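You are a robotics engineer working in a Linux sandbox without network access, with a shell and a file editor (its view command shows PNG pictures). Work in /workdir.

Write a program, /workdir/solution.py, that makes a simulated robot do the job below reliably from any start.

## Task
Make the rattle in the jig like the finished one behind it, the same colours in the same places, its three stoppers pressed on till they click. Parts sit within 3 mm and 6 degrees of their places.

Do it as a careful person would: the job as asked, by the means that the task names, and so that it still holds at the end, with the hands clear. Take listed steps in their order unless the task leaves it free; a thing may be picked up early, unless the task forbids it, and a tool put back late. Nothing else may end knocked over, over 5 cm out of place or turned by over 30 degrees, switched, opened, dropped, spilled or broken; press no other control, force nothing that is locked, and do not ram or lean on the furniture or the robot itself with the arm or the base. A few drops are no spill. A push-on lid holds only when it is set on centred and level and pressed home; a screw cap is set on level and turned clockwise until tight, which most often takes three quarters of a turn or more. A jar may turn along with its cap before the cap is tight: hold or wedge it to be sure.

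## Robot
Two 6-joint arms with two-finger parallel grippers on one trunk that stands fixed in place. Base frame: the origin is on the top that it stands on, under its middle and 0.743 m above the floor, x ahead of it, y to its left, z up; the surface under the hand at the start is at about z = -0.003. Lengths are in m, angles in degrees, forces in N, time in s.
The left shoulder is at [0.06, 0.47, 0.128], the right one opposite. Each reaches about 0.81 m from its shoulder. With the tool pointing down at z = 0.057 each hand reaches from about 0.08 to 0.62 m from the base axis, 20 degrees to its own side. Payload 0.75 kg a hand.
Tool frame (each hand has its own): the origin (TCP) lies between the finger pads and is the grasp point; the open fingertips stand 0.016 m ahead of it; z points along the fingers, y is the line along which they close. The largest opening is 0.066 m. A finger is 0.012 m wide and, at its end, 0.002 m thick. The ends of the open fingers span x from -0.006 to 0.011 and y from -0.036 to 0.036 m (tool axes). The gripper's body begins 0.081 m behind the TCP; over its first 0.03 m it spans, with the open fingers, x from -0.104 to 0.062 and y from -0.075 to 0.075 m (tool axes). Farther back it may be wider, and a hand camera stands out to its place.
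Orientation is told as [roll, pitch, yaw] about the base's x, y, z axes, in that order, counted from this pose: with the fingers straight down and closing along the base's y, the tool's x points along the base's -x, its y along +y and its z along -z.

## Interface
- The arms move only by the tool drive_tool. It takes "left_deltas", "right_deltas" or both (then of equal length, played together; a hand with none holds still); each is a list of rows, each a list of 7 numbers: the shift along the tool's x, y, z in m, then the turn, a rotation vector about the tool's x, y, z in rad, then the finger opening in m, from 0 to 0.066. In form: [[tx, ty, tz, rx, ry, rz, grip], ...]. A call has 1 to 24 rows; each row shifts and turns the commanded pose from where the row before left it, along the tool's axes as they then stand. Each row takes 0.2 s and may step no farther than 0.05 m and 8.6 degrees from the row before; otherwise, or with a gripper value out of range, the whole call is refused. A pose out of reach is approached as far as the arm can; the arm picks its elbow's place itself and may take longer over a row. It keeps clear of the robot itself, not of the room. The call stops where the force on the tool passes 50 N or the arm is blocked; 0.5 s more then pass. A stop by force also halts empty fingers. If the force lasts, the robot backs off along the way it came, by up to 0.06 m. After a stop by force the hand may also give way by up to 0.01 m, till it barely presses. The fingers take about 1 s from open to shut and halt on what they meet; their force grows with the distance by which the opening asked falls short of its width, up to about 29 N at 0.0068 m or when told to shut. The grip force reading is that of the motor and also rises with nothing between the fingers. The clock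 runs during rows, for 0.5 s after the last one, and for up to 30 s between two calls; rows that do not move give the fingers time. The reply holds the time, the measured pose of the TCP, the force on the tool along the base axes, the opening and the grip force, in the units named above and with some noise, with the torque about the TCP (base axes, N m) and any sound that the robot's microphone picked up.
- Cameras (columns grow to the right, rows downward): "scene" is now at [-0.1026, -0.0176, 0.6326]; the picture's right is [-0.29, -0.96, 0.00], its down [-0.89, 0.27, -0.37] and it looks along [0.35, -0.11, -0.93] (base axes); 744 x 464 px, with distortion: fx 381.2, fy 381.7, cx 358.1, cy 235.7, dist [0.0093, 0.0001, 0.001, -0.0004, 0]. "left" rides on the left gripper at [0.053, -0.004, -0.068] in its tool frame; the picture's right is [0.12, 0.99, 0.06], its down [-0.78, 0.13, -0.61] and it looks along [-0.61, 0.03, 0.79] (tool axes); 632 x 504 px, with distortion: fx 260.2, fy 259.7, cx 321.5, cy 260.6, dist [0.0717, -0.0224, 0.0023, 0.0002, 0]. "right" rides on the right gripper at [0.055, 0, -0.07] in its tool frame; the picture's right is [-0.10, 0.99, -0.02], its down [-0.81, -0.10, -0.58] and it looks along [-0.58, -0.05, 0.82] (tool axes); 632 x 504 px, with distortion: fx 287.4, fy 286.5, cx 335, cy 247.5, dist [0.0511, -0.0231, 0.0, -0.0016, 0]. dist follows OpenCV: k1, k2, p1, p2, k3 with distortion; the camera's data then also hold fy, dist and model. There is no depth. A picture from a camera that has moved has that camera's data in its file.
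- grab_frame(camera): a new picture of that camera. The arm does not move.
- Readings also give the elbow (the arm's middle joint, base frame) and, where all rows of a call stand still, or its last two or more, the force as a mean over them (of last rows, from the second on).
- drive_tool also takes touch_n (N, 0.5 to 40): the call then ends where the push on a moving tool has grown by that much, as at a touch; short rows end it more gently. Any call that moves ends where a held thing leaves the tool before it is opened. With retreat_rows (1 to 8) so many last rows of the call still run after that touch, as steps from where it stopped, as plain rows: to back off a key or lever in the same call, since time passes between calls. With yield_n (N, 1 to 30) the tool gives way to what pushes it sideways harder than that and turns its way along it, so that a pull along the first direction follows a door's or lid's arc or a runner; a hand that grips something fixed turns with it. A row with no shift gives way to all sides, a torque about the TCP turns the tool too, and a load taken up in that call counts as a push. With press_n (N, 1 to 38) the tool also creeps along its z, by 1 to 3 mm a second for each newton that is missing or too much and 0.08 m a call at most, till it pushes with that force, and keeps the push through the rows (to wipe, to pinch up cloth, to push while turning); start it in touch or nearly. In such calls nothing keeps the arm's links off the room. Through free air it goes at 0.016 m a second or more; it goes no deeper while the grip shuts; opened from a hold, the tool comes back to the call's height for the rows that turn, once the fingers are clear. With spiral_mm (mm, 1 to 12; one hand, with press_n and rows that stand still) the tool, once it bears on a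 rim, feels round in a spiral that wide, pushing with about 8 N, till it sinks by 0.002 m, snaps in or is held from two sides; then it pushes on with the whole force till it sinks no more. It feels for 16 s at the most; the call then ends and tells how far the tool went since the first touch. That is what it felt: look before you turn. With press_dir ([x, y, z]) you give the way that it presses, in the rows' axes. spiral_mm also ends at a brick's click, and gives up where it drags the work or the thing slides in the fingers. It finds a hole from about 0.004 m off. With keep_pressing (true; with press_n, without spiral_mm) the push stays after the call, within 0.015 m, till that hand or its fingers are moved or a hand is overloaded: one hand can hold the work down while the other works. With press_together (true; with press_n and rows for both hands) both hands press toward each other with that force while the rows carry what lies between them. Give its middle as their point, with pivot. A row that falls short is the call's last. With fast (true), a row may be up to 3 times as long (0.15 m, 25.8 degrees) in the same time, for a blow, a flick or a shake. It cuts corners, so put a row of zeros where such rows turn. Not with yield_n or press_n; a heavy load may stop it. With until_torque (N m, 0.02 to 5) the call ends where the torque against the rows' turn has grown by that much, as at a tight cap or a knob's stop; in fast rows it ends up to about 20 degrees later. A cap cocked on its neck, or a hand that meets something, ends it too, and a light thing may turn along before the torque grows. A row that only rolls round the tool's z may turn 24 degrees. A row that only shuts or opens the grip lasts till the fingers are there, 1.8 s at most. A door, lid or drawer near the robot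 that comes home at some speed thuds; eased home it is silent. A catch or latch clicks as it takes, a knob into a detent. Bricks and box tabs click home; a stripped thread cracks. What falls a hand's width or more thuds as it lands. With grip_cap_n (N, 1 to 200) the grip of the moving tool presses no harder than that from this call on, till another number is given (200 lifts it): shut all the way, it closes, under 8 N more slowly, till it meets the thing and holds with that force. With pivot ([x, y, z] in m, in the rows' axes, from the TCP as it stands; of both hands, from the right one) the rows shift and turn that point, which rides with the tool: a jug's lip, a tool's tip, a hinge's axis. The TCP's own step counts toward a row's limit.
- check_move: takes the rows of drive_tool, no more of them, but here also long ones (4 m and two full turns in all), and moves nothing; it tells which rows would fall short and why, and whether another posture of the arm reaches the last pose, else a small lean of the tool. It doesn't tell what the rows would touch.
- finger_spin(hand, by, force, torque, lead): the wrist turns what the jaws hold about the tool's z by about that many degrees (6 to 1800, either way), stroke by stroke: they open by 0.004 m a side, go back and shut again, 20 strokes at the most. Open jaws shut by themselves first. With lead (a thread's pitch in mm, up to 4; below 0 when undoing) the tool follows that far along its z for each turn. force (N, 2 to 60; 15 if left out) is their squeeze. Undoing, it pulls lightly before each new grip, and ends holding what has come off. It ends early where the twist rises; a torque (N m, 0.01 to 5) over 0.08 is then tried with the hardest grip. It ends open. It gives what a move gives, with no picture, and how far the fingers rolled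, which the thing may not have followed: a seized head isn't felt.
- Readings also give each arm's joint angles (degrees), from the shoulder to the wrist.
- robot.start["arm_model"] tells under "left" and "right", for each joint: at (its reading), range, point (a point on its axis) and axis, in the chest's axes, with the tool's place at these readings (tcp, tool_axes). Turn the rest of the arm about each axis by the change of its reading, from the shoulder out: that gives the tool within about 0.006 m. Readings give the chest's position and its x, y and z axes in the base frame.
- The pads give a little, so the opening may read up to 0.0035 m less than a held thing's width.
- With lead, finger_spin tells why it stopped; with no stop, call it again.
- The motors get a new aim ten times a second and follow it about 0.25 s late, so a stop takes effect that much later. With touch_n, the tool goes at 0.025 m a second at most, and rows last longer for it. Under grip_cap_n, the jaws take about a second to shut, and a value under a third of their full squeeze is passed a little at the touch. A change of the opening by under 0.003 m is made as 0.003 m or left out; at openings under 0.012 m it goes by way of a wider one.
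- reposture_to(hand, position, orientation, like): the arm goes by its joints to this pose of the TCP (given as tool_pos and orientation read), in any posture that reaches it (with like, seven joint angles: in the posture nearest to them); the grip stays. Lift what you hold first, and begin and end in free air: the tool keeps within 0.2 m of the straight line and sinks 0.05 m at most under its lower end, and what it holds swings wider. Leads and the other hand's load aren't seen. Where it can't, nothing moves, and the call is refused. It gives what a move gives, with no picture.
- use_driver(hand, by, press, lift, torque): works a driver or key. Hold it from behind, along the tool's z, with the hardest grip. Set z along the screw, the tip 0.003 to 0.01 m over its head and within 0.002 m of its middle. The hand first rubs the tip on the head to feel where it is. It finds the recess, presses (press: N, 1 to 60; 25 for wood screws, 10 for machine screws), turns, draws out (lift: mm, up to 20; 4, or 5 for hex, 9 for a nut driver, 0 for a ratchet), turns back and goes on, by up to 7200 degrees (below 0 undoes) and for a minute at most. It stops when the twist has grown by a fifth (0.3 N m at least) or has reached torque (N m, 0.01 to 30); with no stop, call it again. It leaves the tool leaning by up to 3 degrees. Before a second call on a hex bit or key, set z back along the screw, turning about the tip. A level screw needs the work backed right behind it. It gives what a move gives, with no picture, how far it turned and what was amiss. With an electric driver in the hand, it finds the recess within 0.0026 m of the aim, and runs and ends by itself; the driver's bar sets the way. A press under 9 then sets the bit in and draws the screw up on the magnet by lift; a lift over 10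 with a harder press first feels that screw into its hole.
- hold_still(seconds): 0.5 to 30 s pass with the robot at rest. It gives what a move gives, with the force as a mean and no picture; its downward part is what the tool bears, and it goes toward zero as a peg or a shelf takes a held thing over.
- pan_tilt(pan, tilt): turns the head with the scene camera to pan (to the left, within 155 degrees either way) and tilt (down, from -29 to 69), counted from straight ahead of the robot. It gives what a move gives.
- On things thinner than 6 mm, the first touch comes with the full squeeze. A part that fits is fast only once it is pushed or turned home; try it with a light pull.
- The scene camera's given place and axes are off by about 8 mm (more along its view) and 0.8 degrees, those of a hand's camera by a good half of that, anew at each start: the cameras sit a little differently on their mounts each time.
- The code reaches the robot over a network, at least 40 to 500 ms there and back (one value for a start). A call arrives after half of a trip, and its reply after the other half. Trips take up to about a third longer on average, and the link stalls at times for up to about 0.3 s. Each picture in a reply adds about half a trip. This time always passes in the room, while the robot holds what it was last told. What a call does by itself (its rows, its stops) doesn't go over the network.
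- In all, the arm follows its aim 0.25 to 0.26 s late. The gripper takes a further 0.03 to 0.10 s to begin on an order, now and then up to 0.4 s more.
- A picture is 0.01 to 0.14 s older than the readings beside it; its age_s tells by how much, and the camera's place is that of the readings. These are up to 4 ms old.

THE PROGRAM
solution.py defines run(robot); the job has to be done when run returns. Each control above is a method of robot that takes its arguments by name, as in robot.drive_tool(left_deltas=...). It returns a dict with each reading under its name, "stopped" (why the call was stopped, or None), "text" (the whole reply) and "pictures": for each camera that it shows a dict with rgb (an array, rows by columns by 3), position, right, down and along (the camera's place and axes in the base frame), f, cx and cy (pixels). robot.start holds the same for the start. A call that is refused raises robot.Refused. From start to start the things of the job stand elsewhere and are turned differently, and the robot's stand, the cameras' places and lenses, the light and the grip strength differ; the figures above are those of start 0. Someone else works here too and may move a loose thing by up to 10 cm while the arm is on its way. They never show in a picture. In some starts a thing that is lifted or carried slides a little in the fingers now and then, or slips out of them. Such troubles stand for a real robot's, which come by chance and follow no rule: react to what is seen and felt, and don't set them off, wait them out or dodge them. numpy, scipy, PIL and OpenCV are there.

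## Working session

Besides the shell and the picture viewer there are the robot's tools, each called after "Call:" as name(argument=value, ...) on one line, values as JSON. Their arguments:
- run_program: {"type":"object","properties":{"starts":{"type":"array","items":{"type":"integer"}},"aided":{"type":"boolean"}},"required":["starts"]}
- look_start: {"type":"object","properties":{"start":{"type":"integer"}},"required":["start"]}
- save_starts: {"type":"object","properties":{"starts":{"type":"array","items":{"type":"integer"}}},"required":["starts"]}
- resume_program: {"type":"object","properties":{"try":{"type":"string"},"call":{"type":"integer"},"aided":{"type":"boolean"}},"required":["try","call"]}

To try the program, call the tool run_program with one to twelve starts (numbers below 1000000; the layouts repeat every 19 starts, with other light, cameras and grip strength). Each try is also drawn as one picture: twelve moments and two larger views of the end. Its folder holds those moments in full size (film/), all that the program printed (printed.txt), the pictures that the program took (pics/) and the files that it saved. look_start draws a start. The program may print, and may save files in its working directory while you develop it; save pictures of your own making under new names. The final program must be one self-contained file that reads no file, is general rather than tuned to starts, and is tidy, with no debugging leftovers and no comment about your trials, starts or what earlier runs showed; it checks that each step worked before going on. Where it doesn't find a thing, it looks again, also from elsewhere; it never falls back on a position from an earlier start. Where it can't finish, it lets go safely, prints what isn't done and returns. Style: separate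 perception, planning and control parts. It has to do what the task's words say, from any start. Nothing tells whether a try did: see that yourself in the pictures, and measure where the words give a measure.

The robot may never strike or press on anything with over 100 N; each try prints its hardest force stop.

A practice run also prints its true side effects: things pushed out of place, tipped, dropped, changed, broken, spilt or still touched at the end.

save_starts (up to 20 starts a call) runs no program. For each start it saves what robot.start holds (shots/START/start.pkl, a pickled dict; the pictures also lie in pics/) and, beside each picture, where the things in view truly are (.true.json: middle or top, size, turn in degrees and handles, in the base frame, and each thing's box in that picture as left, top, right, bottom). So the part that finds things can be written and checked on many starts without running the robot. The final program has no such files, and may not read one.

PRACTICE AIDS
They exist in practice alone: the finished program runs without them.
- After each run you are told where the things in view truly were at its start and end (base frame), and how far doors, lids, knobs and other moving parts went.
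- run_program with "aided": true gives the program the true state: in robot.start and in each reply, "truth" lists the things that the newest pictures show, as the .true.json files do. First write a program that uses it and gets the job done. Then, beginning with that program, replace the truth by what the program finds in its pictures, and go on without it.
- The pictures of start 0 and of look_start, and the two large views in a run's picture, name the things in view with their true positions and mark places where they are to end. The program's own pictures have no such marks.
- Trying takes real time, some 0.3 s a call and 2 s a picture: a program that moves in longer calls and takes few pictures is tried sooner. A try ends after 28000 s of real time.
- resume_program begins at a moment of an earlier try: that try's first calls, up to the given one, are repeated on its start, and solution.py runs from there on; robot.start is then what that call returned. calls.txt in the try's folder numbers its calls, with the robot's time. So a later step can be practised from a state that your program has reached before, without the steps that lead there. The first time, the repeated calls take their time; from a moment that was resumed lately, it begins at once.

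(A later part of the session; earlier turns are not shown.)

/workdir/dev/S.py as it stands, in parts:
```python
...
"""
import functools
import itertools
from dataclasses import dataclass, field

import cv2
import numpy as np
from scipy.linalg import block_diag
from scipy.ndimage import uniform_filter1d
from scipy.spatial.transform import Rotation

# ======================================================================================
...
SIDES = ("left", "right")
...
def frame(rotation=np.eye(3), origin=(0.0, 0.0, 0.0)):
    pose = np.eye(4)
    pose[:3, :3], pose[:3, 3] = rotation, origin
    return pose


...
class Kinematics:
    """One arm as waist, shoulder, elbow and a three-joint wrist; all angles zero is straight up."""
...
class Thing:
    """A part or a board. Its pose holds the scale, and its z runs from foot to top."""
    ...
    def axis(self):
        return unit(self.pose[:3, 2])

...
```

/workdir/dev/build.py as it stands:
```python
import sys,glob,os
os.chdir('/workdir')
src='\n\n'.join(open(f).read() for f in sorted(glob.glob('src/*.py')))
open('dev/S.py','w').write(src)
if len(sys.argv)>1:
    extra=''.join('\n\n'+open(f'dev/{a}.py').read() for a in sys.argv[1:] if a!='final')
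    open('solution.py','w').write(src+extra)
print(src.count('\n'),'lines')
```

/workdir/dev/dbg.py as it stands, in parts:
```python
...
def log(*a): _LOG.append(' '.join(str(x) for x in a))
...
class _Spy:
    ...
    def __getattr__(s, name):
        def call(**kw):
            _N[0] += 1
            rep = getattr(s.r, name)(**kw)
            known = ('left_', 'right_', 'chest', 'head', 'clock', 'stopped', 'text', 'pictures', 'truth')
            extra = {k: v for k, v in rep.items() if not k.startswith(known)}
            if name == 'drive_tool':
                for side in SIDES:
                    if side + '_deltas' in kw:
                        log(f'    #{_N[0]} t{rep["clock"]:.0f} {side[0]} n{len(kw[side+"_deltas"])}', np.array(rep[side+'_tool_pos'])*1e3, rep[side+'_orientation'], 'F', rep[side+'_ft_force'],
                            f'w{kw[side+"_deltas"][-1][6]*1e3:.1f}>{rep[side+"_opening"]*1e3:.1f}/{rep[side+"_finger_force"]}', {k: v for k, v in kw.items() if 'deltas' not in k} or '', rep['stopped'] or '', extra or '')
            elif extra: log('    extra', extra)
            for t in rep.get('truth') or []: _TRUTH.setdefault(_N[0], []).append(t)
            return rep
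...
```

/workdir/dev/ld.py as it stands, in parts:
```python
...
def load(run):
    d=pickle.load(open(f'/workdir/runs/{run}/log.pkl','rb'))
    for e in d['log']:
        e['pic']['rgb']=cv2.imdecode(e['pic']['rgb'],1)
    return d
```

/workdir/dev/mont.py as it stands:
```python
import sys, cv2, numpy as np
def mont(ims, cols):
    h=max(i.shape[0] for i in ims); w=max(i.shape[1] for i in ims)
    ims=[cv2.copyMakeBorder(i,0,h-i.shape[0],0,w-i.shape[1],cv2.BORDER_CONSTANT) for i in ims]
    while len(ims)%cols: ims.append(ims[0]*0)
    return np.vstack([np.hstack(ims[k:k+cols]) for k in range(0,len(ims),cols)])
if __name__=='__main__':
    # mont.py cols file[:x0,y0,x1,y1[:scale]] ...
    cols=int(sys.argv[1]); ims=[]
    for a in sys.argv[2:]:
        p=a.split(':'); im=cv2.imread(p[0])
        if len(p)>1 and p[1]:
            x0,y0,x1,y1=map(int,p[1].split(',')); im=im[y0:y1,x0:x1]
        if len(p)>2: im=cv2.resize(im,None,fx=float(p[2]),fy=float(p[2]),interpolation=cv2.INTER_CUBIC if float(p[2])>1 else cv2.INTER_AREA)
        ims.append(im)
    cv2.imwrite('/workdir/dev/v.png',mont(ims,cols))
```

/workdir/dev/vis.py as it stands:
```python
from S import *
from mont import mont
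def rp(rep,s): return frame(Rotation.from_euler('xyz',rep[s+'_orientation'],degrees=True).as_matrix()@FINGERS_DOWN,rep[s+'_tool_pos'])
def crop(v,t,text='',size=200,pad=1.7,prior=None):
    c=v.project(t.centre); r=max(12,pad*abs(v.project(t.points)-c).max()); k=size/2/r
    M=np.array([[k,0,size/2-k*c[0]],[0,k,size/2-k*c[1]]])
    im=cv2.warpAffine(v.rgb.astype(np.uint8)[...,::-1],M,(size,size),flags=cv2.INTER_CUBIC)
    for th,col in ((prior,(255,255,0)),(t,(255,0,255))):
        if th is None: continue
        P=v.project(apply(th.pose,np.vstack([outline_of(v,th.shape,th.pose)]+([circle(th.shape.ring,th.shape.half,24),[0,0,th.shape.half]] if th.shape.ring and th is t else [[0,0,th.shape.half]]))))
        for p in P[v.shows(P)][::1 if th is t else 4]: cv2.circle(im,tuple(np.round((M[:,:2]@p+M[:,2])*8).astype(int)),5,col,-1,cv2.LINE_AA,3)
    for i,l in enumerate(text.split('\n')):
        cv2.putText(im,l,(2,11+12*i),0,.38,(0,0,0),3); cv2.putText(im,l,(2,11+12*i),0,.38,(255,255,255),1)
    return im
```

```bash
cd /workdir/dev
cat > rec.py <<'E'
from vis import *
import pickle,glob
def rundir(r):
    a,b=r.split(':'); return f'/workdir/runs/{int(a):03d}_start{b}'
_c={}
def mkview(r,d):
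    v=object.__new__(View); v.__dict__.update(d); v.hidden=cv2.imdecode(d['hidden'],0); f=f"{rundir(r)}/pics/{d['n']:03d}_{d['name']}.png"
    if f not in _c:
        if len(_c)>20: _c.clear()
        _c[f]=(cv2.imread(f)[...,::-1].astype(np.float32),{})
    v.rgb,v.cache=_c[f]; return v
def full(r,x):
    if isinstance(x,dict) and 'focal' in x: return mkview(r,x)
    if isinstance(x,tuple) and len(x)==3 and isinstance(x[0],str): return Thing(*x)
    return x
def raw(r): return pickle.load(open(rundir(r)+'/rec.pkl','rb'))
def recs(r,names=None,lo=0,hi=1e9):
    for e in raw(r)['rec']:
        if (names is None or e['name'] in names) and lo<=e['args'][0]['n']<=hi:
            yield dict(e,args=[full(r,x) for x in e['args']],out=full(r,e['out']))
def mkcal(r,pre):
    st=raw(r)['start']; c=object.__new__(Calibration); c.__dict__.update(pre); c.kinematics={s:Kinematics(st['arm_model'][s],st['chest position']) for s in SIDES}; return c
E
cat > fits.py <<'E'
from rec import *
import sys
lo,hi=(int(sys.argv[2]),int(sys.argv[3])) if len(sys.argv)>3 else (0,1e9); want=sys.argv[4] if len(sys.argv)>4 else ''
ims=[]
for r in sys.argv[1].split(','):
  for e in recs(r,('locate_part',) if want=='loc' else ('fit_thing',),lo,hi):
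    v=e['args'][0]; t=e['out']
    if want=='loc': ims.append(crop(v,t or Thing(e['args'][1],frame(origin=e['args'][2])),f"#{v.n} {e['args'][1]} {t and round(t.score,2)}",160)); continue
    if (t.colour=='wood')!=(want=='examine') or ('read_pattern' in e['ctx'] and not want) or (want and want not in e['ctx']+[t.colour]): continue
    d=(t.centre-e['args'][1].centre)@v.tool[:3,:3]*1e3
    ims.append(crop(v,t,f"#{v.n} {e['ctx'][-1]} q{t.score:.2f}\n{d[0]:.1f} {d[1]:.1f} {d[2]:.1f} tilt{np.degrees(np.arccos(t.axis[2])):.1f}",prior=e['args'][1]))
cv2.imwrite('v.png',mont(ims[:72],min(9,len(ims))))
E
cat > pics.py <<'E'
from rec import *
import sys
ims=[]
for n in sys.argv[2:]:
    im=cv2.imread(glob.glob(f'{rundir(sys.argv[1])}/pics/{int(n):03d}_*.png')[0]); cv2.putText(im,n,(5,20),0,.7,(255,0,255),2); ims.append(im)
cv2.imwrite('v.png',mont(ims,min(3,len(ims))))
E
python3 fits.py 9:3,9:14; awk '/>mount/{c++} c==1' ../runs/009_start3/log.txt | grep -v "locate_part\|>go\|viewpoint" | cut -c1-210
```

```text
>mount  red 0
 >find  red
  >inspect  [244.  156.   16.3] red
    #38 t86 l n18 [253.7 127.6  79. ] [2.9, -2.8, -61.1] F [-5.9, 11.1, -0.1] w66.0>66.0/0.0   {"left joints allow a turn about the tool's z of": [170.0, -170.0]}
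      miss [-1.5  0.9 -2.8] dq*10 [-6.5  4.2  0.1 10.8  3.2 -9.5] lag [-1.  1. -1.  1. -1. -1.]
    extra {'taken': ''}
   fit_thing view39 <wood [277.9 219.6   2.3] ax[ 0.   0.  57.3] q0.50> -> <wood [269.6 220.5  -0.5] ax[ 0.   0.  57.3] q0.99>  0.0s
  inspect -> <red [240.9 157.3  20.6] ax[ 0.6 -0.6 57.3] q2.00>  0.7s
 find -> <red [240.9 157.3  20.6] ax[ 0.6 -0.6 57.3] q2.00>  0.7s
 >pick  <red [240.9 157.3  20.6] ax[ 0.6 -0.6 57.3] q2.00>
  grasp  left <red [240.9 157.3  20.6] ax[ 0.6 -0.6 57.3] q2.00> -> <grasp [242.3 155.   32.1]y-60t[0. 0.] w44 c0.6>  0.0s
    #40 t88 l n4 [246.6 136.3  48.5] [1.9, -4.0, -61.5] F [1.1, -2.8, 6.3] w43.9>43.9/0.0   {"left joints allow a turn about the tool's z of": [170.0, -170.0]}
      miss [ 1.4 -2.8  1.8] dq*10 [-0.8  0.3 -4.5  1.2 -0.8 -1.5] lag [ 1.  1.  1. -1. -1.  1.]
    #41 t90 l n1 [245.1 138.3  46.1] [1.7, -3.5, -61.5] F [0.8, -2.1, 2.6] w43.9>43.9/0.0   {"left joints allow a turn about the tool's z of": [170.0, -170.0]}
      miss [-0.2 -0.9 -0.5] dq*10 [-0.3  1.5 -1.1 -1.4 -0.5  0.6] lag [ 1.   0.7  1.  -1.   1.   1. ]
    extra {'taken': ''}
  fit_thing view42 <red [240.9 157.3  20.6] ax[ 0.6 -0.6 57.3] q2.00> -> <red [240.2 156.8  21.6] ax[ 0.8 -1.  57.3] q0.94>  0.0s
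    #43 t91 l n1 [244.7 139.9  42.4] [1.8, -3.2, -61.5] F [1.7, -2.3, 5.8] w43.9>43.9/0.1   {"left joints allow a turn about the tool's z of": [170.0, -170.0]}
      miss [ 0.1  1.2 -0.1] dq*10 [ 1.1  0.1  0.  -0.1  2.8  1.1] lag [-1.  1.  1.  1. -1. -1.]
    #44 t92 l n1 [244.2 138.9  41.7] [1.9, -3.5, -61.6] F [2.3, -1.9, 5.1] w43.9>43.9/0.0   {"left joints allow a turn about the tool's z of": [170.0, -170.0]}
      miss [-0.3  0.3 -0.8] dq*10 [-1.9  0.2  1.5  3.8 -1.7 -3.3] lag [-1.  1.  1. -1. -1.  1.]
    #45 t93 l n2 [244.7 139.   32.6] [1.3, -3.6, -61.5] F [1.4, -2.6, 6.4] w43.9>43.9/0.1   {"left joints allow a turn about the tool's z of": [170.0, -170.0]}
      miss [0.2 0.3 0.3] dq*10 [ 3.2 -1.2  1.2 -6.  -1.2  6.2] lag [ 1.  1.  1. -1. -1.  1.]
    extra {'taken': ''}
  fit_thing view46 <red [240.2 156.8  21.6] ax[ 0.8 -1.  57.3] q0.94> -> <red [240.3 156.6  21.9] ax[ 0.7 -0.8 57.3] q0.91>  0.0s
    #47 t95 l n3 [244.7 139.2  31.9] [1.1, -3.5, -61.5] F [1.9, -4.4, 7.8] w22.9>29.8/27.9   {"left joints allow a turn about the tool's z of": [170.0, -170.0]}
    #48 t97 l n4 [245.1 142.6  61.2] [1.7, -3.2, -61.0] F [-0.3, 0.8, -8.9] w22.9>29.8/27.7   {"left joints allow a turn about the tool's z of": [170.0, -170.0]}
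      miss [-0.1  3.3 -0.9] dq*10 [-0.3 -2.   4.8  6.1  0.5 -7. ] lag [ 1. -1. -1.  1.  1. -1.]
    extra {'taken': ''}
  >check_held  view49 <red [ 2.1  0.  10.9] ax[ -1.1  -0.5 -57.3] q0.00>
   fit_thing view49 <red [240.4 160.3  51.3] ax[ 0.4 -1.4 57.3] q0.00> -> <red [240.5 160.4  51.5] ax[ 0.4 -1.5 57.3] q0.94>  0.0s
  check_held -> <red [ 2.2  0.1 10.7] ax[ -1.1  -0.6 -57.3] q0.94>  0.0s
 pick -> <red [ 2.2  0.1 10.7] ax[ -1.1  -0.6 -57.3] q0.94>  0.2s
 >set_down  <red [ 2.2  0.1 10.7] ax[ -1.1  -0.6 -57.3] q0.94>
  carry  left [ 2.2  0.1 10.7]y-60t[-1.1 -0.6] -> [160.3  -2.2  16.2]y-78t[0. 0.]  0.0s
    #50 t100 l n8 [153.2 -19.5  33.9] [2.3, -3.4, -79.6] F [0.9, -4.0, 5.6] w22.9>29.8/26.8   {"left joints allow a turn about the tool's z of": [170.0, -170.0]}
      miss [-2.  -1.4  1.2] dq*10 [-3.8  1.5 -5.3  3.2  4.8 -0.5] lag [-1.   1.   1.   1.  -1.  -0.9]
    #51 t102 l n4 [157.2 -18.6  16.8] [1.8, -3.6, -79.0] F [0.1, -4.1, 5.4] w22.9>29.8/27.9   {"left joints allow a turn about the tool's z of": [170.0, -170.0]}
      miss [ 2.  -0.6 -0.8] dq*10 [ 2.9  1.7 -1.4 -1.9 -1.4  1.6] lag [ 1.  1.  1. -1. -1.  1.]
  >let_go  <red [ 2.2  0.1 10.7] ax[ -1.1  -0.6 -57.3] q0.94>
    #52 t103 l n3 [157.1 -19.2  16.1] [1.8, -3.8, -79.0] F [0.1, -4.0, 5.3] w41.9>41.8/0.2   {"left joints allow a turn about the tool's z of": [170.0, -170.0]}
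    #53 t105 l n4 [157.4 -17.8  39.7] [1.8, -2.9, -78.8] F [0.4, 1.8, -8.6] w41.9>41.8/0.1   {"left joints allow a turn about the tool's z of": [170.0, -170.0]}
      miss [-0.1  1.4 -6.3] dq*10 [ 0.6  7.9 -0.9 -0.9  1.9  0.7] lag [ 1.  -1.  -1.  -0.7  1.   0.1]
 >find  red
  >inspect  [161.9  -1.2   7. ] red
    #54 t110 l n23 [273.7 469.9 225.1] [1.3, -5.0, -0.5] F [11.3, -1.7, 4.9] w41.9>41.8/0.0   {"left joints allow a turn about the tool's z of": [170.0, -170.0]}
      miss [-4.1 -1.9  3.7] dq*10 [  3.7 -18.4   5.3  -9.   -2.1   6.6] lag [ 1. -1.  1.  1.  1. -1.]
    #55 t116 r n23 [167.7  15.   64.4] [-6.3, 2.4, 82.8] F [-2.0, -16.8, -1.2] w66.0>66.0/0.1   {"right joints allow a turn about the tool's z of": [170.0, -170.0]}
      miss [-5.3  1.  -3. ] dq*10 [ 13.4   8.   -7.7 -18.3   8.9  14.4] lag [ 1.  1. -1. -1.  1.  1.]
    extra {'taken': ''}
  inspect -> <red [167.5   7.3   0.6] ax[ 1.   0.5 57.3] q1.98>  1.1s
 find -> <red [167.5   7.3   0.6] ax[ 1.   0.5 57.3] q1.98>  1.1s
 >pick  <red [167.5   7.3   0.6] ax[ 1.   0.5 57.3] q1.98>
  grasp  right <red [167.5   7.3   0.6] ax[ 1.   0.5 57.3] q1.98> -> <grasp [168.2   9.9  12.1]y75t[0. 0.] w44 c16.6>  0.0s
    #57 t119 r n5 [175.    5.3  21.8] [-4.1, 1.1, 80.1] F [0.5, 2.7, 5.3] w43.9>43.9/0.0   {"right joints allow a turn about the tool's z of": [170.0, -170.0]}
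      miss [ 1.4 -0.3  1.5] dq*10 [-2.7 -2.7  1.7  2.8 -1.3 -0. ] lag [-1.  1.  1.  1. -1.  1.]
    extra {'taken': ''}
  fit_thing view58 <red [167.5   7.3   0.6] ax[ 1.   0.5 57.3] q1.98> -> <red [167.4   7.2   2.1] ax[ 0.8  0.8 57.3] q0.93>  0.0s
    #59 t121 r n1 [172.6   6.4  16.6] [-4.4, 1.0, 80.7] F [1.5, 2.9, 4.9] w43.9>43.9/0.1   {"right joints allow a turn about the tool's z of": [170.0, -170.0]}
      miss [-0.8  0.8 -0.2] dq*10 [ 1.4 -1.   2.2 -0.8 -4.7  0.2] lag [ 1.  1.  1. -1. -1.  1.]
    #60 t122 r n1 [173.5   3.3  14.2] [-4.9, 1.9, 80.7] F [0.9, -4.6, 3.1] w43.9>43.9/0.1   {"right joints allow a turn about the tool's z of": [170.0, -170.0]}
      miss [ 0.  -2.3 -2.6] dq*10 [ 0.4  2.6  0.9 -2.8  3.8  1.1] lag [ 1.  1.  1. -1.  1.  1.]
    #61 t123 r n1 [174.3   5.3  13.9] [-4.2, 1.4, 80.7] F [-1.3, -2.3, -4.9] w43.9>43.9/0.0   {"right joints allow a turn about the tool's z of": [170.0, -170.0]}
      miss [ 0.9 -0.2 -2.9] dq*10 [-1.5  2.5  1.5  1.2 -3.8 -3.7] lag [-1.  -0.4 -1.   1.  -1.  -1. ]
    #62 t124 r n1 [174.    5.5  17.6] [-4.4, 1.5, 80.5] F [0.5, -0.6, -8.0] w43.9>43.9/0.1   {"right joints allow a turn about the tool's z of": [170.0, -170.0]}
      miss [ 0.5 -0.1  0.7] dq*10 [-0.3  0.4 -2.3 -0.7  3.4 -0.2] lag [ 1. -1. -1. -1.  1.  1.]
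    #63 t125 r n2 [173.1   7.6  10.5] [-4.2, 0.6, 80.6] F [0.5, 3.0, 4.8] w43.9>43.9/0.0   {"right joints allow a turn about the tool's z of": [170.0, -170.0]}
      miss [-0.1  2.1  3.9] dq*10 [ 0.2 -4.4 -0.3  1.1 -2.8  0.2] lag [ 1.  1.  1.  1. -1.  1.]
    extra {'taken': ''}
  fit_thing view64 <red [167.4   7.2   2.1] ax[ 0.8  0.8 57.3] q0.93> -> <red [167.6   6.9   2.6] ax[ 0.6  0.8 57.3] q0.88>  0.0s
    #65 t127 r n3 [174.2   7.2   9.9] [-4.3, 0.6, 80.5] F [0.8, -3.6, 6.4] w22.9>29.3/27.2   {"right joints allow a turn about the tool's z of": [170.0, -170.0]}
    #66 t129 r n4 [172.6   7.   35.1] [-4.0, 1.2, 80.3] F [0.6, -0.1, -7.0] w22.9>29.3/27.3   {"right joints allow a turn about the tool's z of": [170.0, -170.0]}
      miss [-2.2 -0.4 -4.7] dq*10 [ 0.6  5.8 -0.5  4.6  0.8 -2.4] lag [ 1. -1. -1.  1.  1.  1.]
    extra {'taken': ''}
  >check_held  view67 <red [ 5.   0.  14.2] ax[ -1.7  -0.3 -57.3] q0.00>
   fit_thing view67 <red [165.9   6.7  28.8] ax[ 1.1  1.2 57.3] q0.00> -> <red [166.    7.1  29. ] ax[ 1.   1.5 57.3] q0.91>  0.0s
  check_held -> <red [ 4.6 -0.1 14. ] ax[ -1.9  -0.1 -57.3] q0.91>  0.0s
 pick -> <red [ 4.6 -0.1 14. ] ax[ -1.9  -0.1 -57.3] q0.91>  0.2s
 >thread  <red [ 4.6 -0.1 14. ] ax[ -1.9  -0.1 -57.3] q0.91> 0
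  carry  right [ 4.6 -0.1 14. ]y76t[-1.8 -0.1] -> [287.  -52.4  99.8]y6t[1.9 0.1]  0.0s
    #68 t133 r n14 [291.9 -57.3  95.1] [-3.7, -5.0, 11.2] F [5.3, 11.3, 1.7] w22.9>29.3/27.3   {"right joints allow a turn about the tool's z of": [120.0, -230.0]}
      miss [-0.7 -0.2  1.5] dq*10 [ 0.6 -3.9  3.4  0.1 -2.8  0.9] lag [-1.   0.1  1.  -1.  -1.   1. ]
    extra {'taken': ''}
  >check_held  view69 <red [ 4.6 -0.1 14. ] ax[ -1.9  -0.1 -57.3] q0.91>
   fit_thing view69 <red [282.  -53.3  86.7] ax[-0.1 -0.3 57.3] q0.00> -> <red [282.  -53.2  86.7] ax[-0.1 -0.4 57.3] q0.91>  0.0s
  check_held -> <red [ 4.6 -0.1 14. ] ax[ -2.   -0.2 -57.3] q0.91>  0.0s
  learn_from_jig  view69 -> [273.8 -74.5   1.8]y-84t[-0.1  0.1] 347/400 wob[-0.1  0.1 -0.   0.5 -0.4 -0.4  0.5  0.5  0. ] tab2.1 s0.971 0.1s
    #70 t135 r n3 [283.4 -57.9  80.8] [-3.6, -5.0, 11.6] F [8.6, 15.2, -0.1] w22.9>29.3/27.0   {"right joints allow a turn about the tool's z of": [120.0, -230.0]}
      miss [1.2 0.5 1. ] dq*10 [-1.1  0.9 -3.5  0.1  2.1 -2.9] lag [ 1. -1.  1. -1. -1.  1.]
    #71 t136 r n1 [281.5 -58.   73.5] [-3.3, -5.3, 11.6] F [1.8, 2.1, 5.9] w22.9>29.3/27.4   {"right joints allow a turn about the tool's z of": [120.0, -230.0]}
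      miss [-0.6  0.3  2.7] dq*10 [ 1.3 -4.1  1.5 -1.2 -1.2  2.9] lag [ 1.  1.  1. -1. -1.  1.]
    #72 t137 r n1 [281.1 -58.7  69.7] [-3.5, -4.5, 11.6] F [-6.8, -13.5, -1.3] w22.9>29.3/27.2   {"right joints allow a turn about the tool's z of": [120.0, -230.0]}
      miss [-0.9 -0.2 -1. ] dq*10 [-0.9  0.9  0.5  4.4  0.8 -1.2] lag [-1.  1. -1.  1.  1. -1.]
    #73 t138 r n1 [283.5 -58.3  71.1] [-3.6, -5.1, 11.6] F [-3.7, -9.9, -2.6] w22.9>29.3/27.4   {"right joints allow a turn about the tool's z of": [120.0, -230.0]}
      miss [1.5 0.1 0.3] dq*10 [-1.   0.9 -1.9 -1.3  0.5  0.7] lag [ 1.   0.2 -1.  -1.  -1.   1. ]
    #74 t139 r n1 [281.8 -57.5  71.4] [-3.4, -4.8, 11.8] F [2.1, 2.8, -0.2] w22.9>29.3/27.2   {"right joints allow a turn about the tool's z of": [120.0, -230.0]}
      miss [-0.3  0.9  0.4] dq*10 [ 0.8 -0.3 -0.4  0.1 -1.4 -1.5] lag [ 1.   0.2 -1.   1.   1.  -1. ]
    #75 t140 r n1 [281.1 -59.   71.2] [-3.9, -4.6, 12.0] F [-2.4, -5.3, -2.7] w22.9>29.3/27.1   {"right joints allow a turn about the tool's z of": [120.0, -230.0]}
      miss [-1.  -0.6 -0.3] dq*10 [ 0.6  0.3 -0.   0.6  2.8 -1.7] lag [ 1.   0.2 -1.  -1.   1.   1. ]
    #76 t141 r n1 [283.  -57.6  71.4] [-3.7, -5.3, 12.0] F [0.4, 0.4, 0.0] w22.9>29.3/26.9   {"right joints allow a turn about the tool's z of": [120.0, -230.0]}
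      miss [0.9 0.7 0.1] dq*10 [ 0.5  0.1 -0.2 -2.9 -2.6  1.9] lag [ 1.   0.2 -1.  -1.  -1.   1. ]
    #77 t142 r n1 [281.1 -58.7  71.1] [-3.9, -4.8, 11.8] F [-2.9, -5.0, -2.9] w22.9>29.3/27.6   {"right joints allow a turn about the tool's z of": [120.0, -230.0]}
      miss [-1.  -0.4 -0.2] dq*10 [ 0.3 -0.1  0.6  1.4  1.4  1.6] lag [ 1.   0.2 -1.   1.   1.  -1. ]
    #78 t143 r n1 [283.2 -57.4  71.4] [-3.7, -5.4, 11.8] F [3.1, 4.5, 1.0] w22.9>29.3/27.3   {"right joints allow a turn about the tool's z of": [120.0, -230.0]}
      miss [1.2 0.9 0.2] dq*10 [-0.1  0.4 -0.9 -1.8 -2.4  0.8] lag [ 1.   0.2 -1.  -1.  -1.   1. ]
    extra {'taken': ''}
  >check_held  view79 <red [ 4.6 -0.1 14. ] ax[ -2.   -0.2 -57.3] q0.91>
   fit_thing view79 <red [272.9 -53.2  63.2] ax[-0.6 -0.5 57.3] q0.00> -> <red [272.9 -53.3  63.2] ax[-0.6 -0.5 57.3] q0.91>  0.0s
  check_held -> <red [ 4.6 -0.1 14.1] ax[ -1.9  -0.3 -57.3] q0.91>  0.0s
  learn_from_jig  view79 -> [273.4 -74.4   1.4]y-84t[-0. -0.] 246/280 wob[ 0.   0.   0.   0.5 -0.1 -0.1  0.4  0.4 -0. ] tab1.5 s0.971 0.1s
    #80 t144 r n1 [281.6 -58.2  71.4] [-3.9, -4.9, 11.7] F [0.0, 1.1, -2.3] w22.9>29.3/26.8   {"right joints allow a turn about the tool's z of": [120.0, -230.0]}
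      miss [-0.7  0.1  0.1] dq*10 [ 0.2  0.4 -0.8  1.7  1.7  0.3] lag [ 1.   0.2 -1.   1.   1.  -1. ]
    #81 t145 r n1 [282.  -58.5  71.5] [-4.0, -5.0, 11.8] F [-2.4, -5.3, -1.5] w22.9>29.3/26.9   {"right joints allow a turn about the tool's z of": [120.0, -230.0]}
      miss [-0.3 -0.2  0. ] dq*10 [-0.  -0.2  0.2  0.6  0.8 -1.1] lag [ 1.   0.2 -1.  -1.  -1.   1. ]
    #82 t146 r n1 [282.  -58.6  71.5] [-4.0, -5.0, 11.8] F [-3.1, -4.7, -1.9] w22.9>29.3/26.6   {"right joints allow a turn about the tool's z of": [120.0, -230.0]}
      miss [-0.3 -0.3 -0. ] dq*10 [-0.1 -0.2  0.3  0.6  0.9 -0.2] lag [ 1.   0.2 -1.  -1.  -1.   1. ]
    #83 t147 r n1 [282.3 -58.2  71.8] [-3.9, -5.1, 11.8] F [-4.1, -9.8, -3.0] w22.9>29.3/27.2   {"right joints allow a turn about the tool's z of": [120.0, -230.0]}
      miss [-0.   0.1  0.3] dq*10 [-0.  -0.2 -0.3  0.2  0.3 -0.1] lag [ 1.   0.2 -1.  -1.  -1.   1. ]
    extra {'taken': ''}
  >check_held  view84 <red [ 4.6 -0.1 14.1] ax[ -1.9  -0.3 -57.3] q0.91>
   fit_thing view84 <red [271.6 -54.6  63.4] ax[-0.4 -0.1 57.3] q0.00> -> <red [271.6 -54.6  63.4] ax[-0.5 -0.2 57.3] q0.92>  0.0s
  check_held -> <red [ 4.6 -0.1 14.1] ax[ -1.9  -0.3 -57.3] q0.92>  0.0s
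  learn_from_jig  view84 -> [273.2 -74.4   1.4]y-84t[-0.1 -0. ] 243/285 wob[ 0.   0.1  0.   0.4 -0.   0.2  0.3  0.4 -0.1] tab1.3 s0.971 0.1s
    #85 t150 r n4 [283.3 -58.7  65. ] [-3.9, -5.4, 11.9] F [1.9, 2.9, 4.6] w22.9>29.3/27.4   {"right joints allow a turn about the tool's z of": [120.0, -230.0]}
      miss [ 1.1 -0.5 -0.7] dq*10 [-0.3 -0.5  2.3 -3.  -3.6  1. ] lag [ 0.6  1.   1.  -1.  -1.   1. ]
    extra {'taken': ''}
  >check_held  view86 <red [ 4.6 -0.1 14.1] ax[ -1.9  -0.3 -57.3] q0.92>
   fit_thing view86 <red [272.1 -54.9  56. ] ax[-0.7 -0.3 57.3] q0.00> -> <red [272.1 -54.9  56. ] ax[-0.7 -0.2 57.3] q0.92>  0.0s
  check_held -> <red [ 4.6 -0.1 14.1] ax[ -1.9  -0.2 -57.3] q0.92>  0.0s
  learn_from_jig  view86 -> [273.1 -74.4   1.4]y-84t[-0.  -0.1] 210/252 wob[ 0.1  0.   0.   0.3  0.1  0.2  0.3  0.4 -0.1] tab1.2 s0.970 0.1s
    #87 t152 r n4 [282.  -59.   58.5] [-4.0, -5.4, 11.8] F [1.2, 0.4, 3.7] w22.9>29.3/27.5   {"right joints allow a turn about the tool's z of": [120.0, -230.0]}
      miss [-0.  -0.6 -0.4] dq*10 [ 0.  -0.   0.8 -0.9  0.3  2.2] lag [ 1.  1.  1. -1. -1.  1.]
    extra {'taken': ''}
  >check_held  view88 <red [ 4.6 -0.1 14.1] ax[ -1.9  -0.2 -57.3] q0.92>
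   fit_thing view88 <red [270.9 -55.   49.1] ax[-0.6 -0.1 57.3] q0.00> -> <red [270.9 -55.   49.1] ax[-0.8 -0.1 57.3] q0.92>  0.0s
  check_held -> <red [ 4.6 -0.1 14.1] ax[ -1.7  -0.2 -57.3] q0.92>  0.0s
  learn_from_jig  view88 -> [272.8 -74.7   1.5]y-84t[ 0. -0.] 164/175 wob[ 0.  -0.   0.   0.3  0.2  0.2  0.6  0.2 -0. ] tab1.4 s0.970 0.1s
  >let_go  <red [ 4.6 -0.1 14.1] ax[ -1.7  -0.2 -57.3] q0.92>
    #89 t154 r n3 [281.7 -58.8  58.3] [-3.9, -5.3, 11.8] F [0.7, 1.2, 4.1] w41.9>42.2/0.1   {"right joints allow a turn about the tool's z of": [120.0, -230.0]}
    #90 t156 r n4 [280.8 -59.3  86.1] [-4.3, -4.9, 11.7] F [-0.5, -0.6, -7.0] w41.9>42.2/0.0   {"right joints allow a turn about the tool's z of": [120.0, -230.0]}
      miss [-1.5 -0.5 -2.2] dq*10 [ 0.4  2.8 -0.1  2.3  2.8 -3.1] lag [ 1. -1. -1.  1.  1. -1.]
    extra {'taken': ''}
  learn_from_jig  view91 -> [272.5 -74.3   1. ]y-84t[-0.1 -0. ] 312/407 wob[ 0.   0.1  0.   0.1 -0.2 -0.5  0.5  0.2 -0. ] tab1.4 s0.970 0.1s
  fit_thing view91 <red [270.7 -54.5  26. ] ax[ 0.  -0.  57.3] q0.00> -> <red [271.4 -54.2  23. ] ax[ 2.1  0.4 57.3] q0.96>  0.0s[ WARN:0@0.231] global loadsave.cpp:275 findDecoder imread_('/workdir/runs/009_start3/pics/032_right.png'): can't open/read file: check file path/integrity
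Traceback (most recent call last):
  File "/workdir/dev/fits.py", line 6, in <module>
    for e in recs(r,('locate_part',) if want=='loc' else ('fit_thing',),lo,hi):
             ~~~~^^^^^^^^^^^^^^^^^^^^^^^^^^^^^^^^^^^^^^^^^^^^^^^^^^^^^^^^^^^^^
  File "/workdir/dev/rec.py", line 20, in recs
    yield dict(e,args=[full(r,x) for x in e['args']],out=full(r,e['out']))
                       ~~~~^^^^^
  File "/workdir/dev/rec.py", line 13, in full
    if isinstance(x,dict) and 'focal' in x: return mkview(r,x)
                                                   ~~~~~~^^^^^
  File "/workdir/dev/rec.py", line 10, in mkview
    _c[f]=(cv2.imread(f)[...,::-1].astype(np.float32),{})
           ~~~~~~~~~~~~~^^^^^^^^^^
TypeError: 'NoneType' object is not subscriptable
```

View /workdir/dev/v.png

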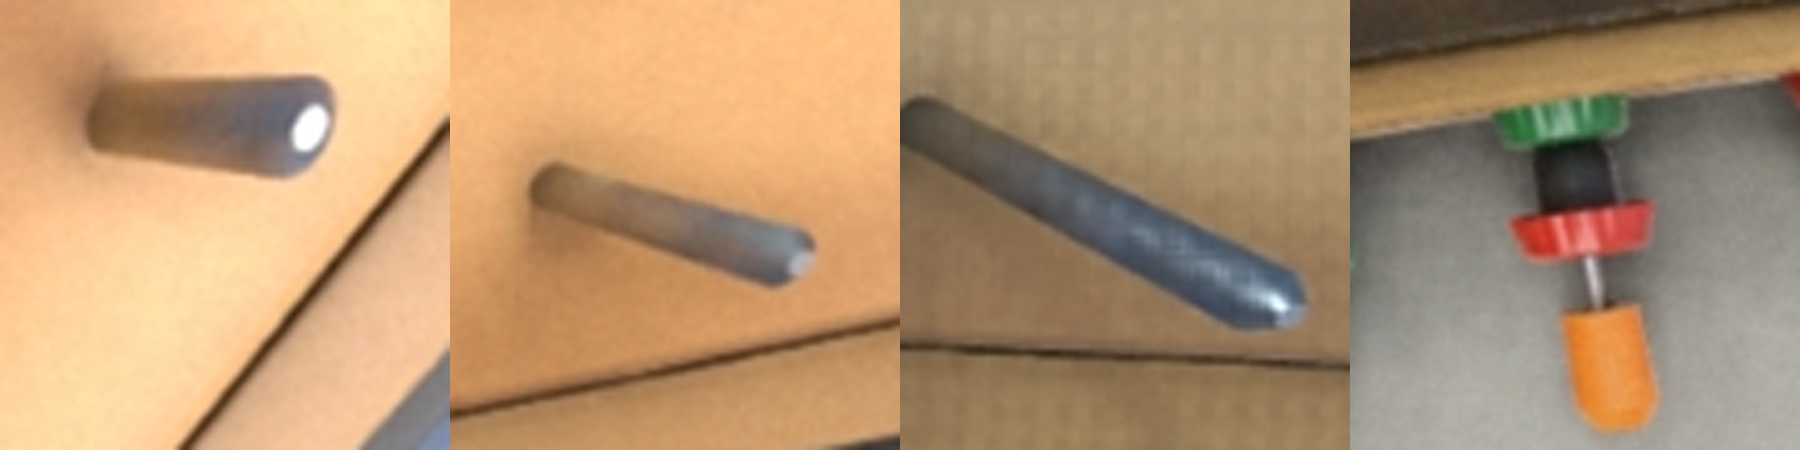

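```bash
cd /workdir/dev; ls ../runs/009_start3/pics | grep png | tr '\n' ' '; echo; head -8 ../runs/009_start3/calls.txt | cut -c1-150; sed -i "s/'pictures', 'truth')/'pictures', 'truth', 'taken', 'left joints', 'right joints')/" dbg.py; for r in 3 14; do grep -v "locate_part\|>go\|viewpoint\|extra" ../runs/009_start$r/log.txt | sed 's/{".*//' | grep -B9 -m1 '!!' | cut -c1-190; done; grep -v "locate_part" ../runs/009_start3/log.txt | grep learn_from | head -12 | cut -c1-150
```

```text
000_left.png 000_right.png 000_scene.png 005_scene.png 009_right.png 011_right.png 014_right.png 018_right.png 020_right.png 024_left.png 027_left.png 030_left.png 034_left.png 036_left.png 041_right.png 044_right.png 048_scene.png 051_left.png 054_left.png 059_left.png 063_left.png 072_right.png 075_right.png 081_right.png 085_right.png 087_right.png 099_right.png 104_right.png 106_right.png 109_right.png 112_right.png 116_left.png 119_left.png 123_left.png 126_left.png 135_right.png 137_right.png 141_right.png 144_right.png 146_right.png 153_right.png 155_right.png 157_right.png 159_right.png 163_right.png 166_left.png 170_left.png 174_left.png 177_left.png 186_right.png 188_right.png 191_right.png 194_right.png 196_right.png 207_right.png 217_right.png 219_right.png 221_right.png 224_right.png 228_left.png 231_right.png 233_right.png 237_right.png 
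1 2.3 s drive_tool
2 5.0 s drive_tool
3 6.4 s pan_tilt
4 6.7 s grab_frame
5 11.7 s drive_tool
6 14.3 s drive_tool
7 14.6 s grab_frame
8 18.4 s drive_tool
      miss [-0.1  1.8 -0.8] dq*10 [ 2.   0.5  1.5  3.8 -4.5  4.3] lag [-1.  1.  1.  1. -1.  1.]
  fit_thing view199 <white [ 250.8 -410.    21.4] ax[ 0.7  0.2 57.3] q2.00> -> <white [ 248.5 -411.    19.1] ax[-0.7  0.1 57.3] q1.00>  0.0s
    #200 t328 r n1 [ 251.4 -420.2   43. ] [-3.9, 1.5, 22.2] F [0.9, 1.9, 7.2] w30.6>30.5/0.0   
      miss [-0.1  0.4  0.3] dq*10 [ 3.2  0.2 -0.9 -2.6  1.8  1.2] lag [-1.  1.  1. -1. -1. -1.]
    #201 t330 r n2 [ 250.6 -419.6   28.9] [-3.5, 1.3, 22.4] F [1.5, -0.1, 6.6] w30.6>30.5/0.0   
      miss [-0.4  0.4  1.1] dq*10 [ 1.5 -3.3  0.2 -0.2  2.1 -1.4] lag [-1.  1.  1.  1. -1. -1.]
  fit_thing view202 <white [ 248.5 -411.    19.1] ax[-0.7  0.1 57.3] q1.00> -> <white [ 248.5 -411.1   17. ] ax[-3.2 -0.7 57.2] q0.94>  0.0s
    #203 t332 r n3 [ 251.2 -419.3   28.3] [-3.2, 1.1, 22.4] F [4.1, 0.3, 11.3] w9.6>13.2/13.2   
    #204 t334 r n4 [ 251.1 -420.9   44.9] [-3.7, 1.0, 21.8] F [-1.7, -1.3, 1.3] w9.6>8.4/0.1  stopped in row 3 (right hand): the held thing left the tool; the commanded pose is now the measu
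!! pick Mishap('the right arm was stopped: stopped in row 3 (right hand): the held thing left the tool; the commanded pose is now the measured one')
    #60 t119 r n1 [169.   -1.9  23.6] [1.6, 1.1, 76.9] F [1.1, 3.1, 4.6] w45.6>46.1/0.0   
      miss [-1.4  0.7  0.6] dq*10 [ 1.9 -0.2 -0.9 -0.4  0.6 -0.6] lag [ 1.  1.  1. -1. -1.  1.]
    #61 t120 r n1 [170.2  -3.   22.5] [1.1, 1.3, 77.0] F [0.1, -4.0, 2.4] w45.6>46.1/0.1   
      miss [-0.1 -0.4 -1.1] dq*10 [ 0.4  0.7  1.  -1.2 -0.7 -0.2] lag [ 1.  1.  1. -1.  1.  1.]
    #62 t121 r n2 [170.5  -2.2  15.8] [1.7, 1.0, 76.5] F [-0.4, 3.2, 13.5] w45.6>45.8/0.1   
      miss [0.1 0.3 3.1] dq*10 [-0.3 -3.1 -1.2  0.9  2.7  0.3] lag [-1.  1.  1.  1. -1. -1.]
  fit_thing view63 <red [169.2  -0.1  -0.4] ax[ 0.6  0.6 57.3] q0.92> -> <red [169.2  -0.2  -0.3] ax[ 0.4  0.6 57.3] q0.90>  0.0s
    #64 t124 r n3 [173.1  -2.   16.3] [1.7, 0.7, 76.1] F [1.9, 7.9, 12.2] w24.6>29.6/26.9   
    #65 t126 r n4 [172.2  -3.2  33.4] [2.0, 1.4, 76.3] F [-0.1, 2.0, 1.1] w24.6>24.1/0.0  stopped in row 4 (right hand): the held thing left the tool; the commanded pose is now the measured 
!! pick Mishap('the right arm was stopped: stopped in row 4 (right hand): the held thing left the tool; the commanded pose is now the measured one')
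 learn_from_jig  view4 [277.8 -73.5  -4. ]y-84t[0. 0.] -> [292.7 -80.5  -4.3]y-84t[ 0.1 -0. ] 236/271 wob[ 0.1  0.  -0.  -0.   0.   0.   0.   0.   0. 
 learn_from_fingers  view7 -> True 79/92 0.0s
 learn_from_jig  view7 [282.4 -97.6  -3.9]y-78t[0. 0.] -> [285.7 -74.7  -4.7]y-84t[-0.  0.] 359/407 wob[-0.  -0.   0.  -0.  -0.  -0.  -0.2 -0.  -0.1] 
 learn_from_jig  view9 -> [281.6 -75.7  -3. ]y-84t[-0.  -0.1] 269/282 wob[-0.1  0.   0.  -0.2  0.  -0.2  0.1 -0.1 -0.1] tab-2.8 s0.984 0.1s
 learn_from_jig  view11 -> [276.5 -74.2  -0.4]y-85t[ 0. -0.] 444/478 wob[-0.   0.  -0.   0.4 -0.2 -0.1 -0.4  0.  -0. ] tab-0.3 s0.977 0.1s
 learn_from_jig  view14 -> [277.9 -75.    0.3]y-85t[-0.  0.] 355/403 wob[-0.   0.  -0.   0.2  0.3  0.2 -0.2  0.2 -0.1] tab0.2 s0.975 0.1s
 learn_from_jig  view16 -> [277.3 -74.9   0.5]y-85t[-0.  0.] 303/345 wob[ 0.   0.   0.   0.1 -0.  -0.1  0.4  0.3 -0.1] tab0.5 s0.974 0.1s
 learn_from_fingers  view19 -> True 91/92 0.0s
 learn_from_jig  view19 [ 284.3 -107.9    0.5]y-82t[0. 0.] -> [274.6 -73.9  -0.1]y-84t[-0.  0.] 358/420 wob[ 0.   0.   0.  -0.   0.  -0.   0.6  0.1 -0
 learn_from_jig  view21 -> [273.3 -75.    1.8]y-84t[-0.1 -0.1] 400/470 wob[ 0.1  0.1  0.   0.5  0.2 -0.2  1.1  0.   0.1] tab2.0 s0.971 0.1s
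 learn_from_jig  view23 -> [274.5 -75.7   1.3]y-84t[ 0.  -0.1] 206/232 wob[ 0.1  0.1 -0.   0.1  0.1 -0.2  1.2  0.1  0.1] tab1.6 s0.972 0.1s
 learn_from_jig  view26 -> [273.9 -75.6   1.5]y-84t[ 0. -0.] 301/332 wob[-0.  -0.   0.   0.1  0.3 -0.2  1.1 -0.   0. ] tab1.8 s0.971 0.1s
```

```bash
cd /workdir/dev; python3 - <<'E'
s=open('rec.py').read()
s=s.replace('''f=f"{rundir(r)}/pics/{d['n']:03d}_{d['name']}.png"''',"f=picfile(r,d['n'])").replace("_c={}\n",'''_c={}
import functools
@functools.cache
def picmap(r):
    calls=[int(l.split()[0]) for l in open(rundir(r)+'/calls.txt') if 'grab_frame' in l]
    files=sorted((f for f in glob.glob(rundir(r)+'/pics/*.png') if '/000_' not in f),key=lambda f:int(f.split('/')[-1].split('_')[0]))
    if len(calls)!=len(files): print('pics',len(files),'grabs',len(calls))
    return dict(zip(calls,files))
def picfile(r,n): return picmap(r)[n]
''').replace("def raw(r)","@functools.cache\ndef raw(r)")
open('rec.py','w').write(s)
s=open('pics.py').read().replace("glob.glob(f'{rundir(sys.argv[1])}/pics/{int(n):03d}_*.png')[0]","picfile(sys.argv[1],int(n))"); open('pics.py','w').write(s)
E
python3 fits.py 9:3,9:14
```

```text
(no output)
```

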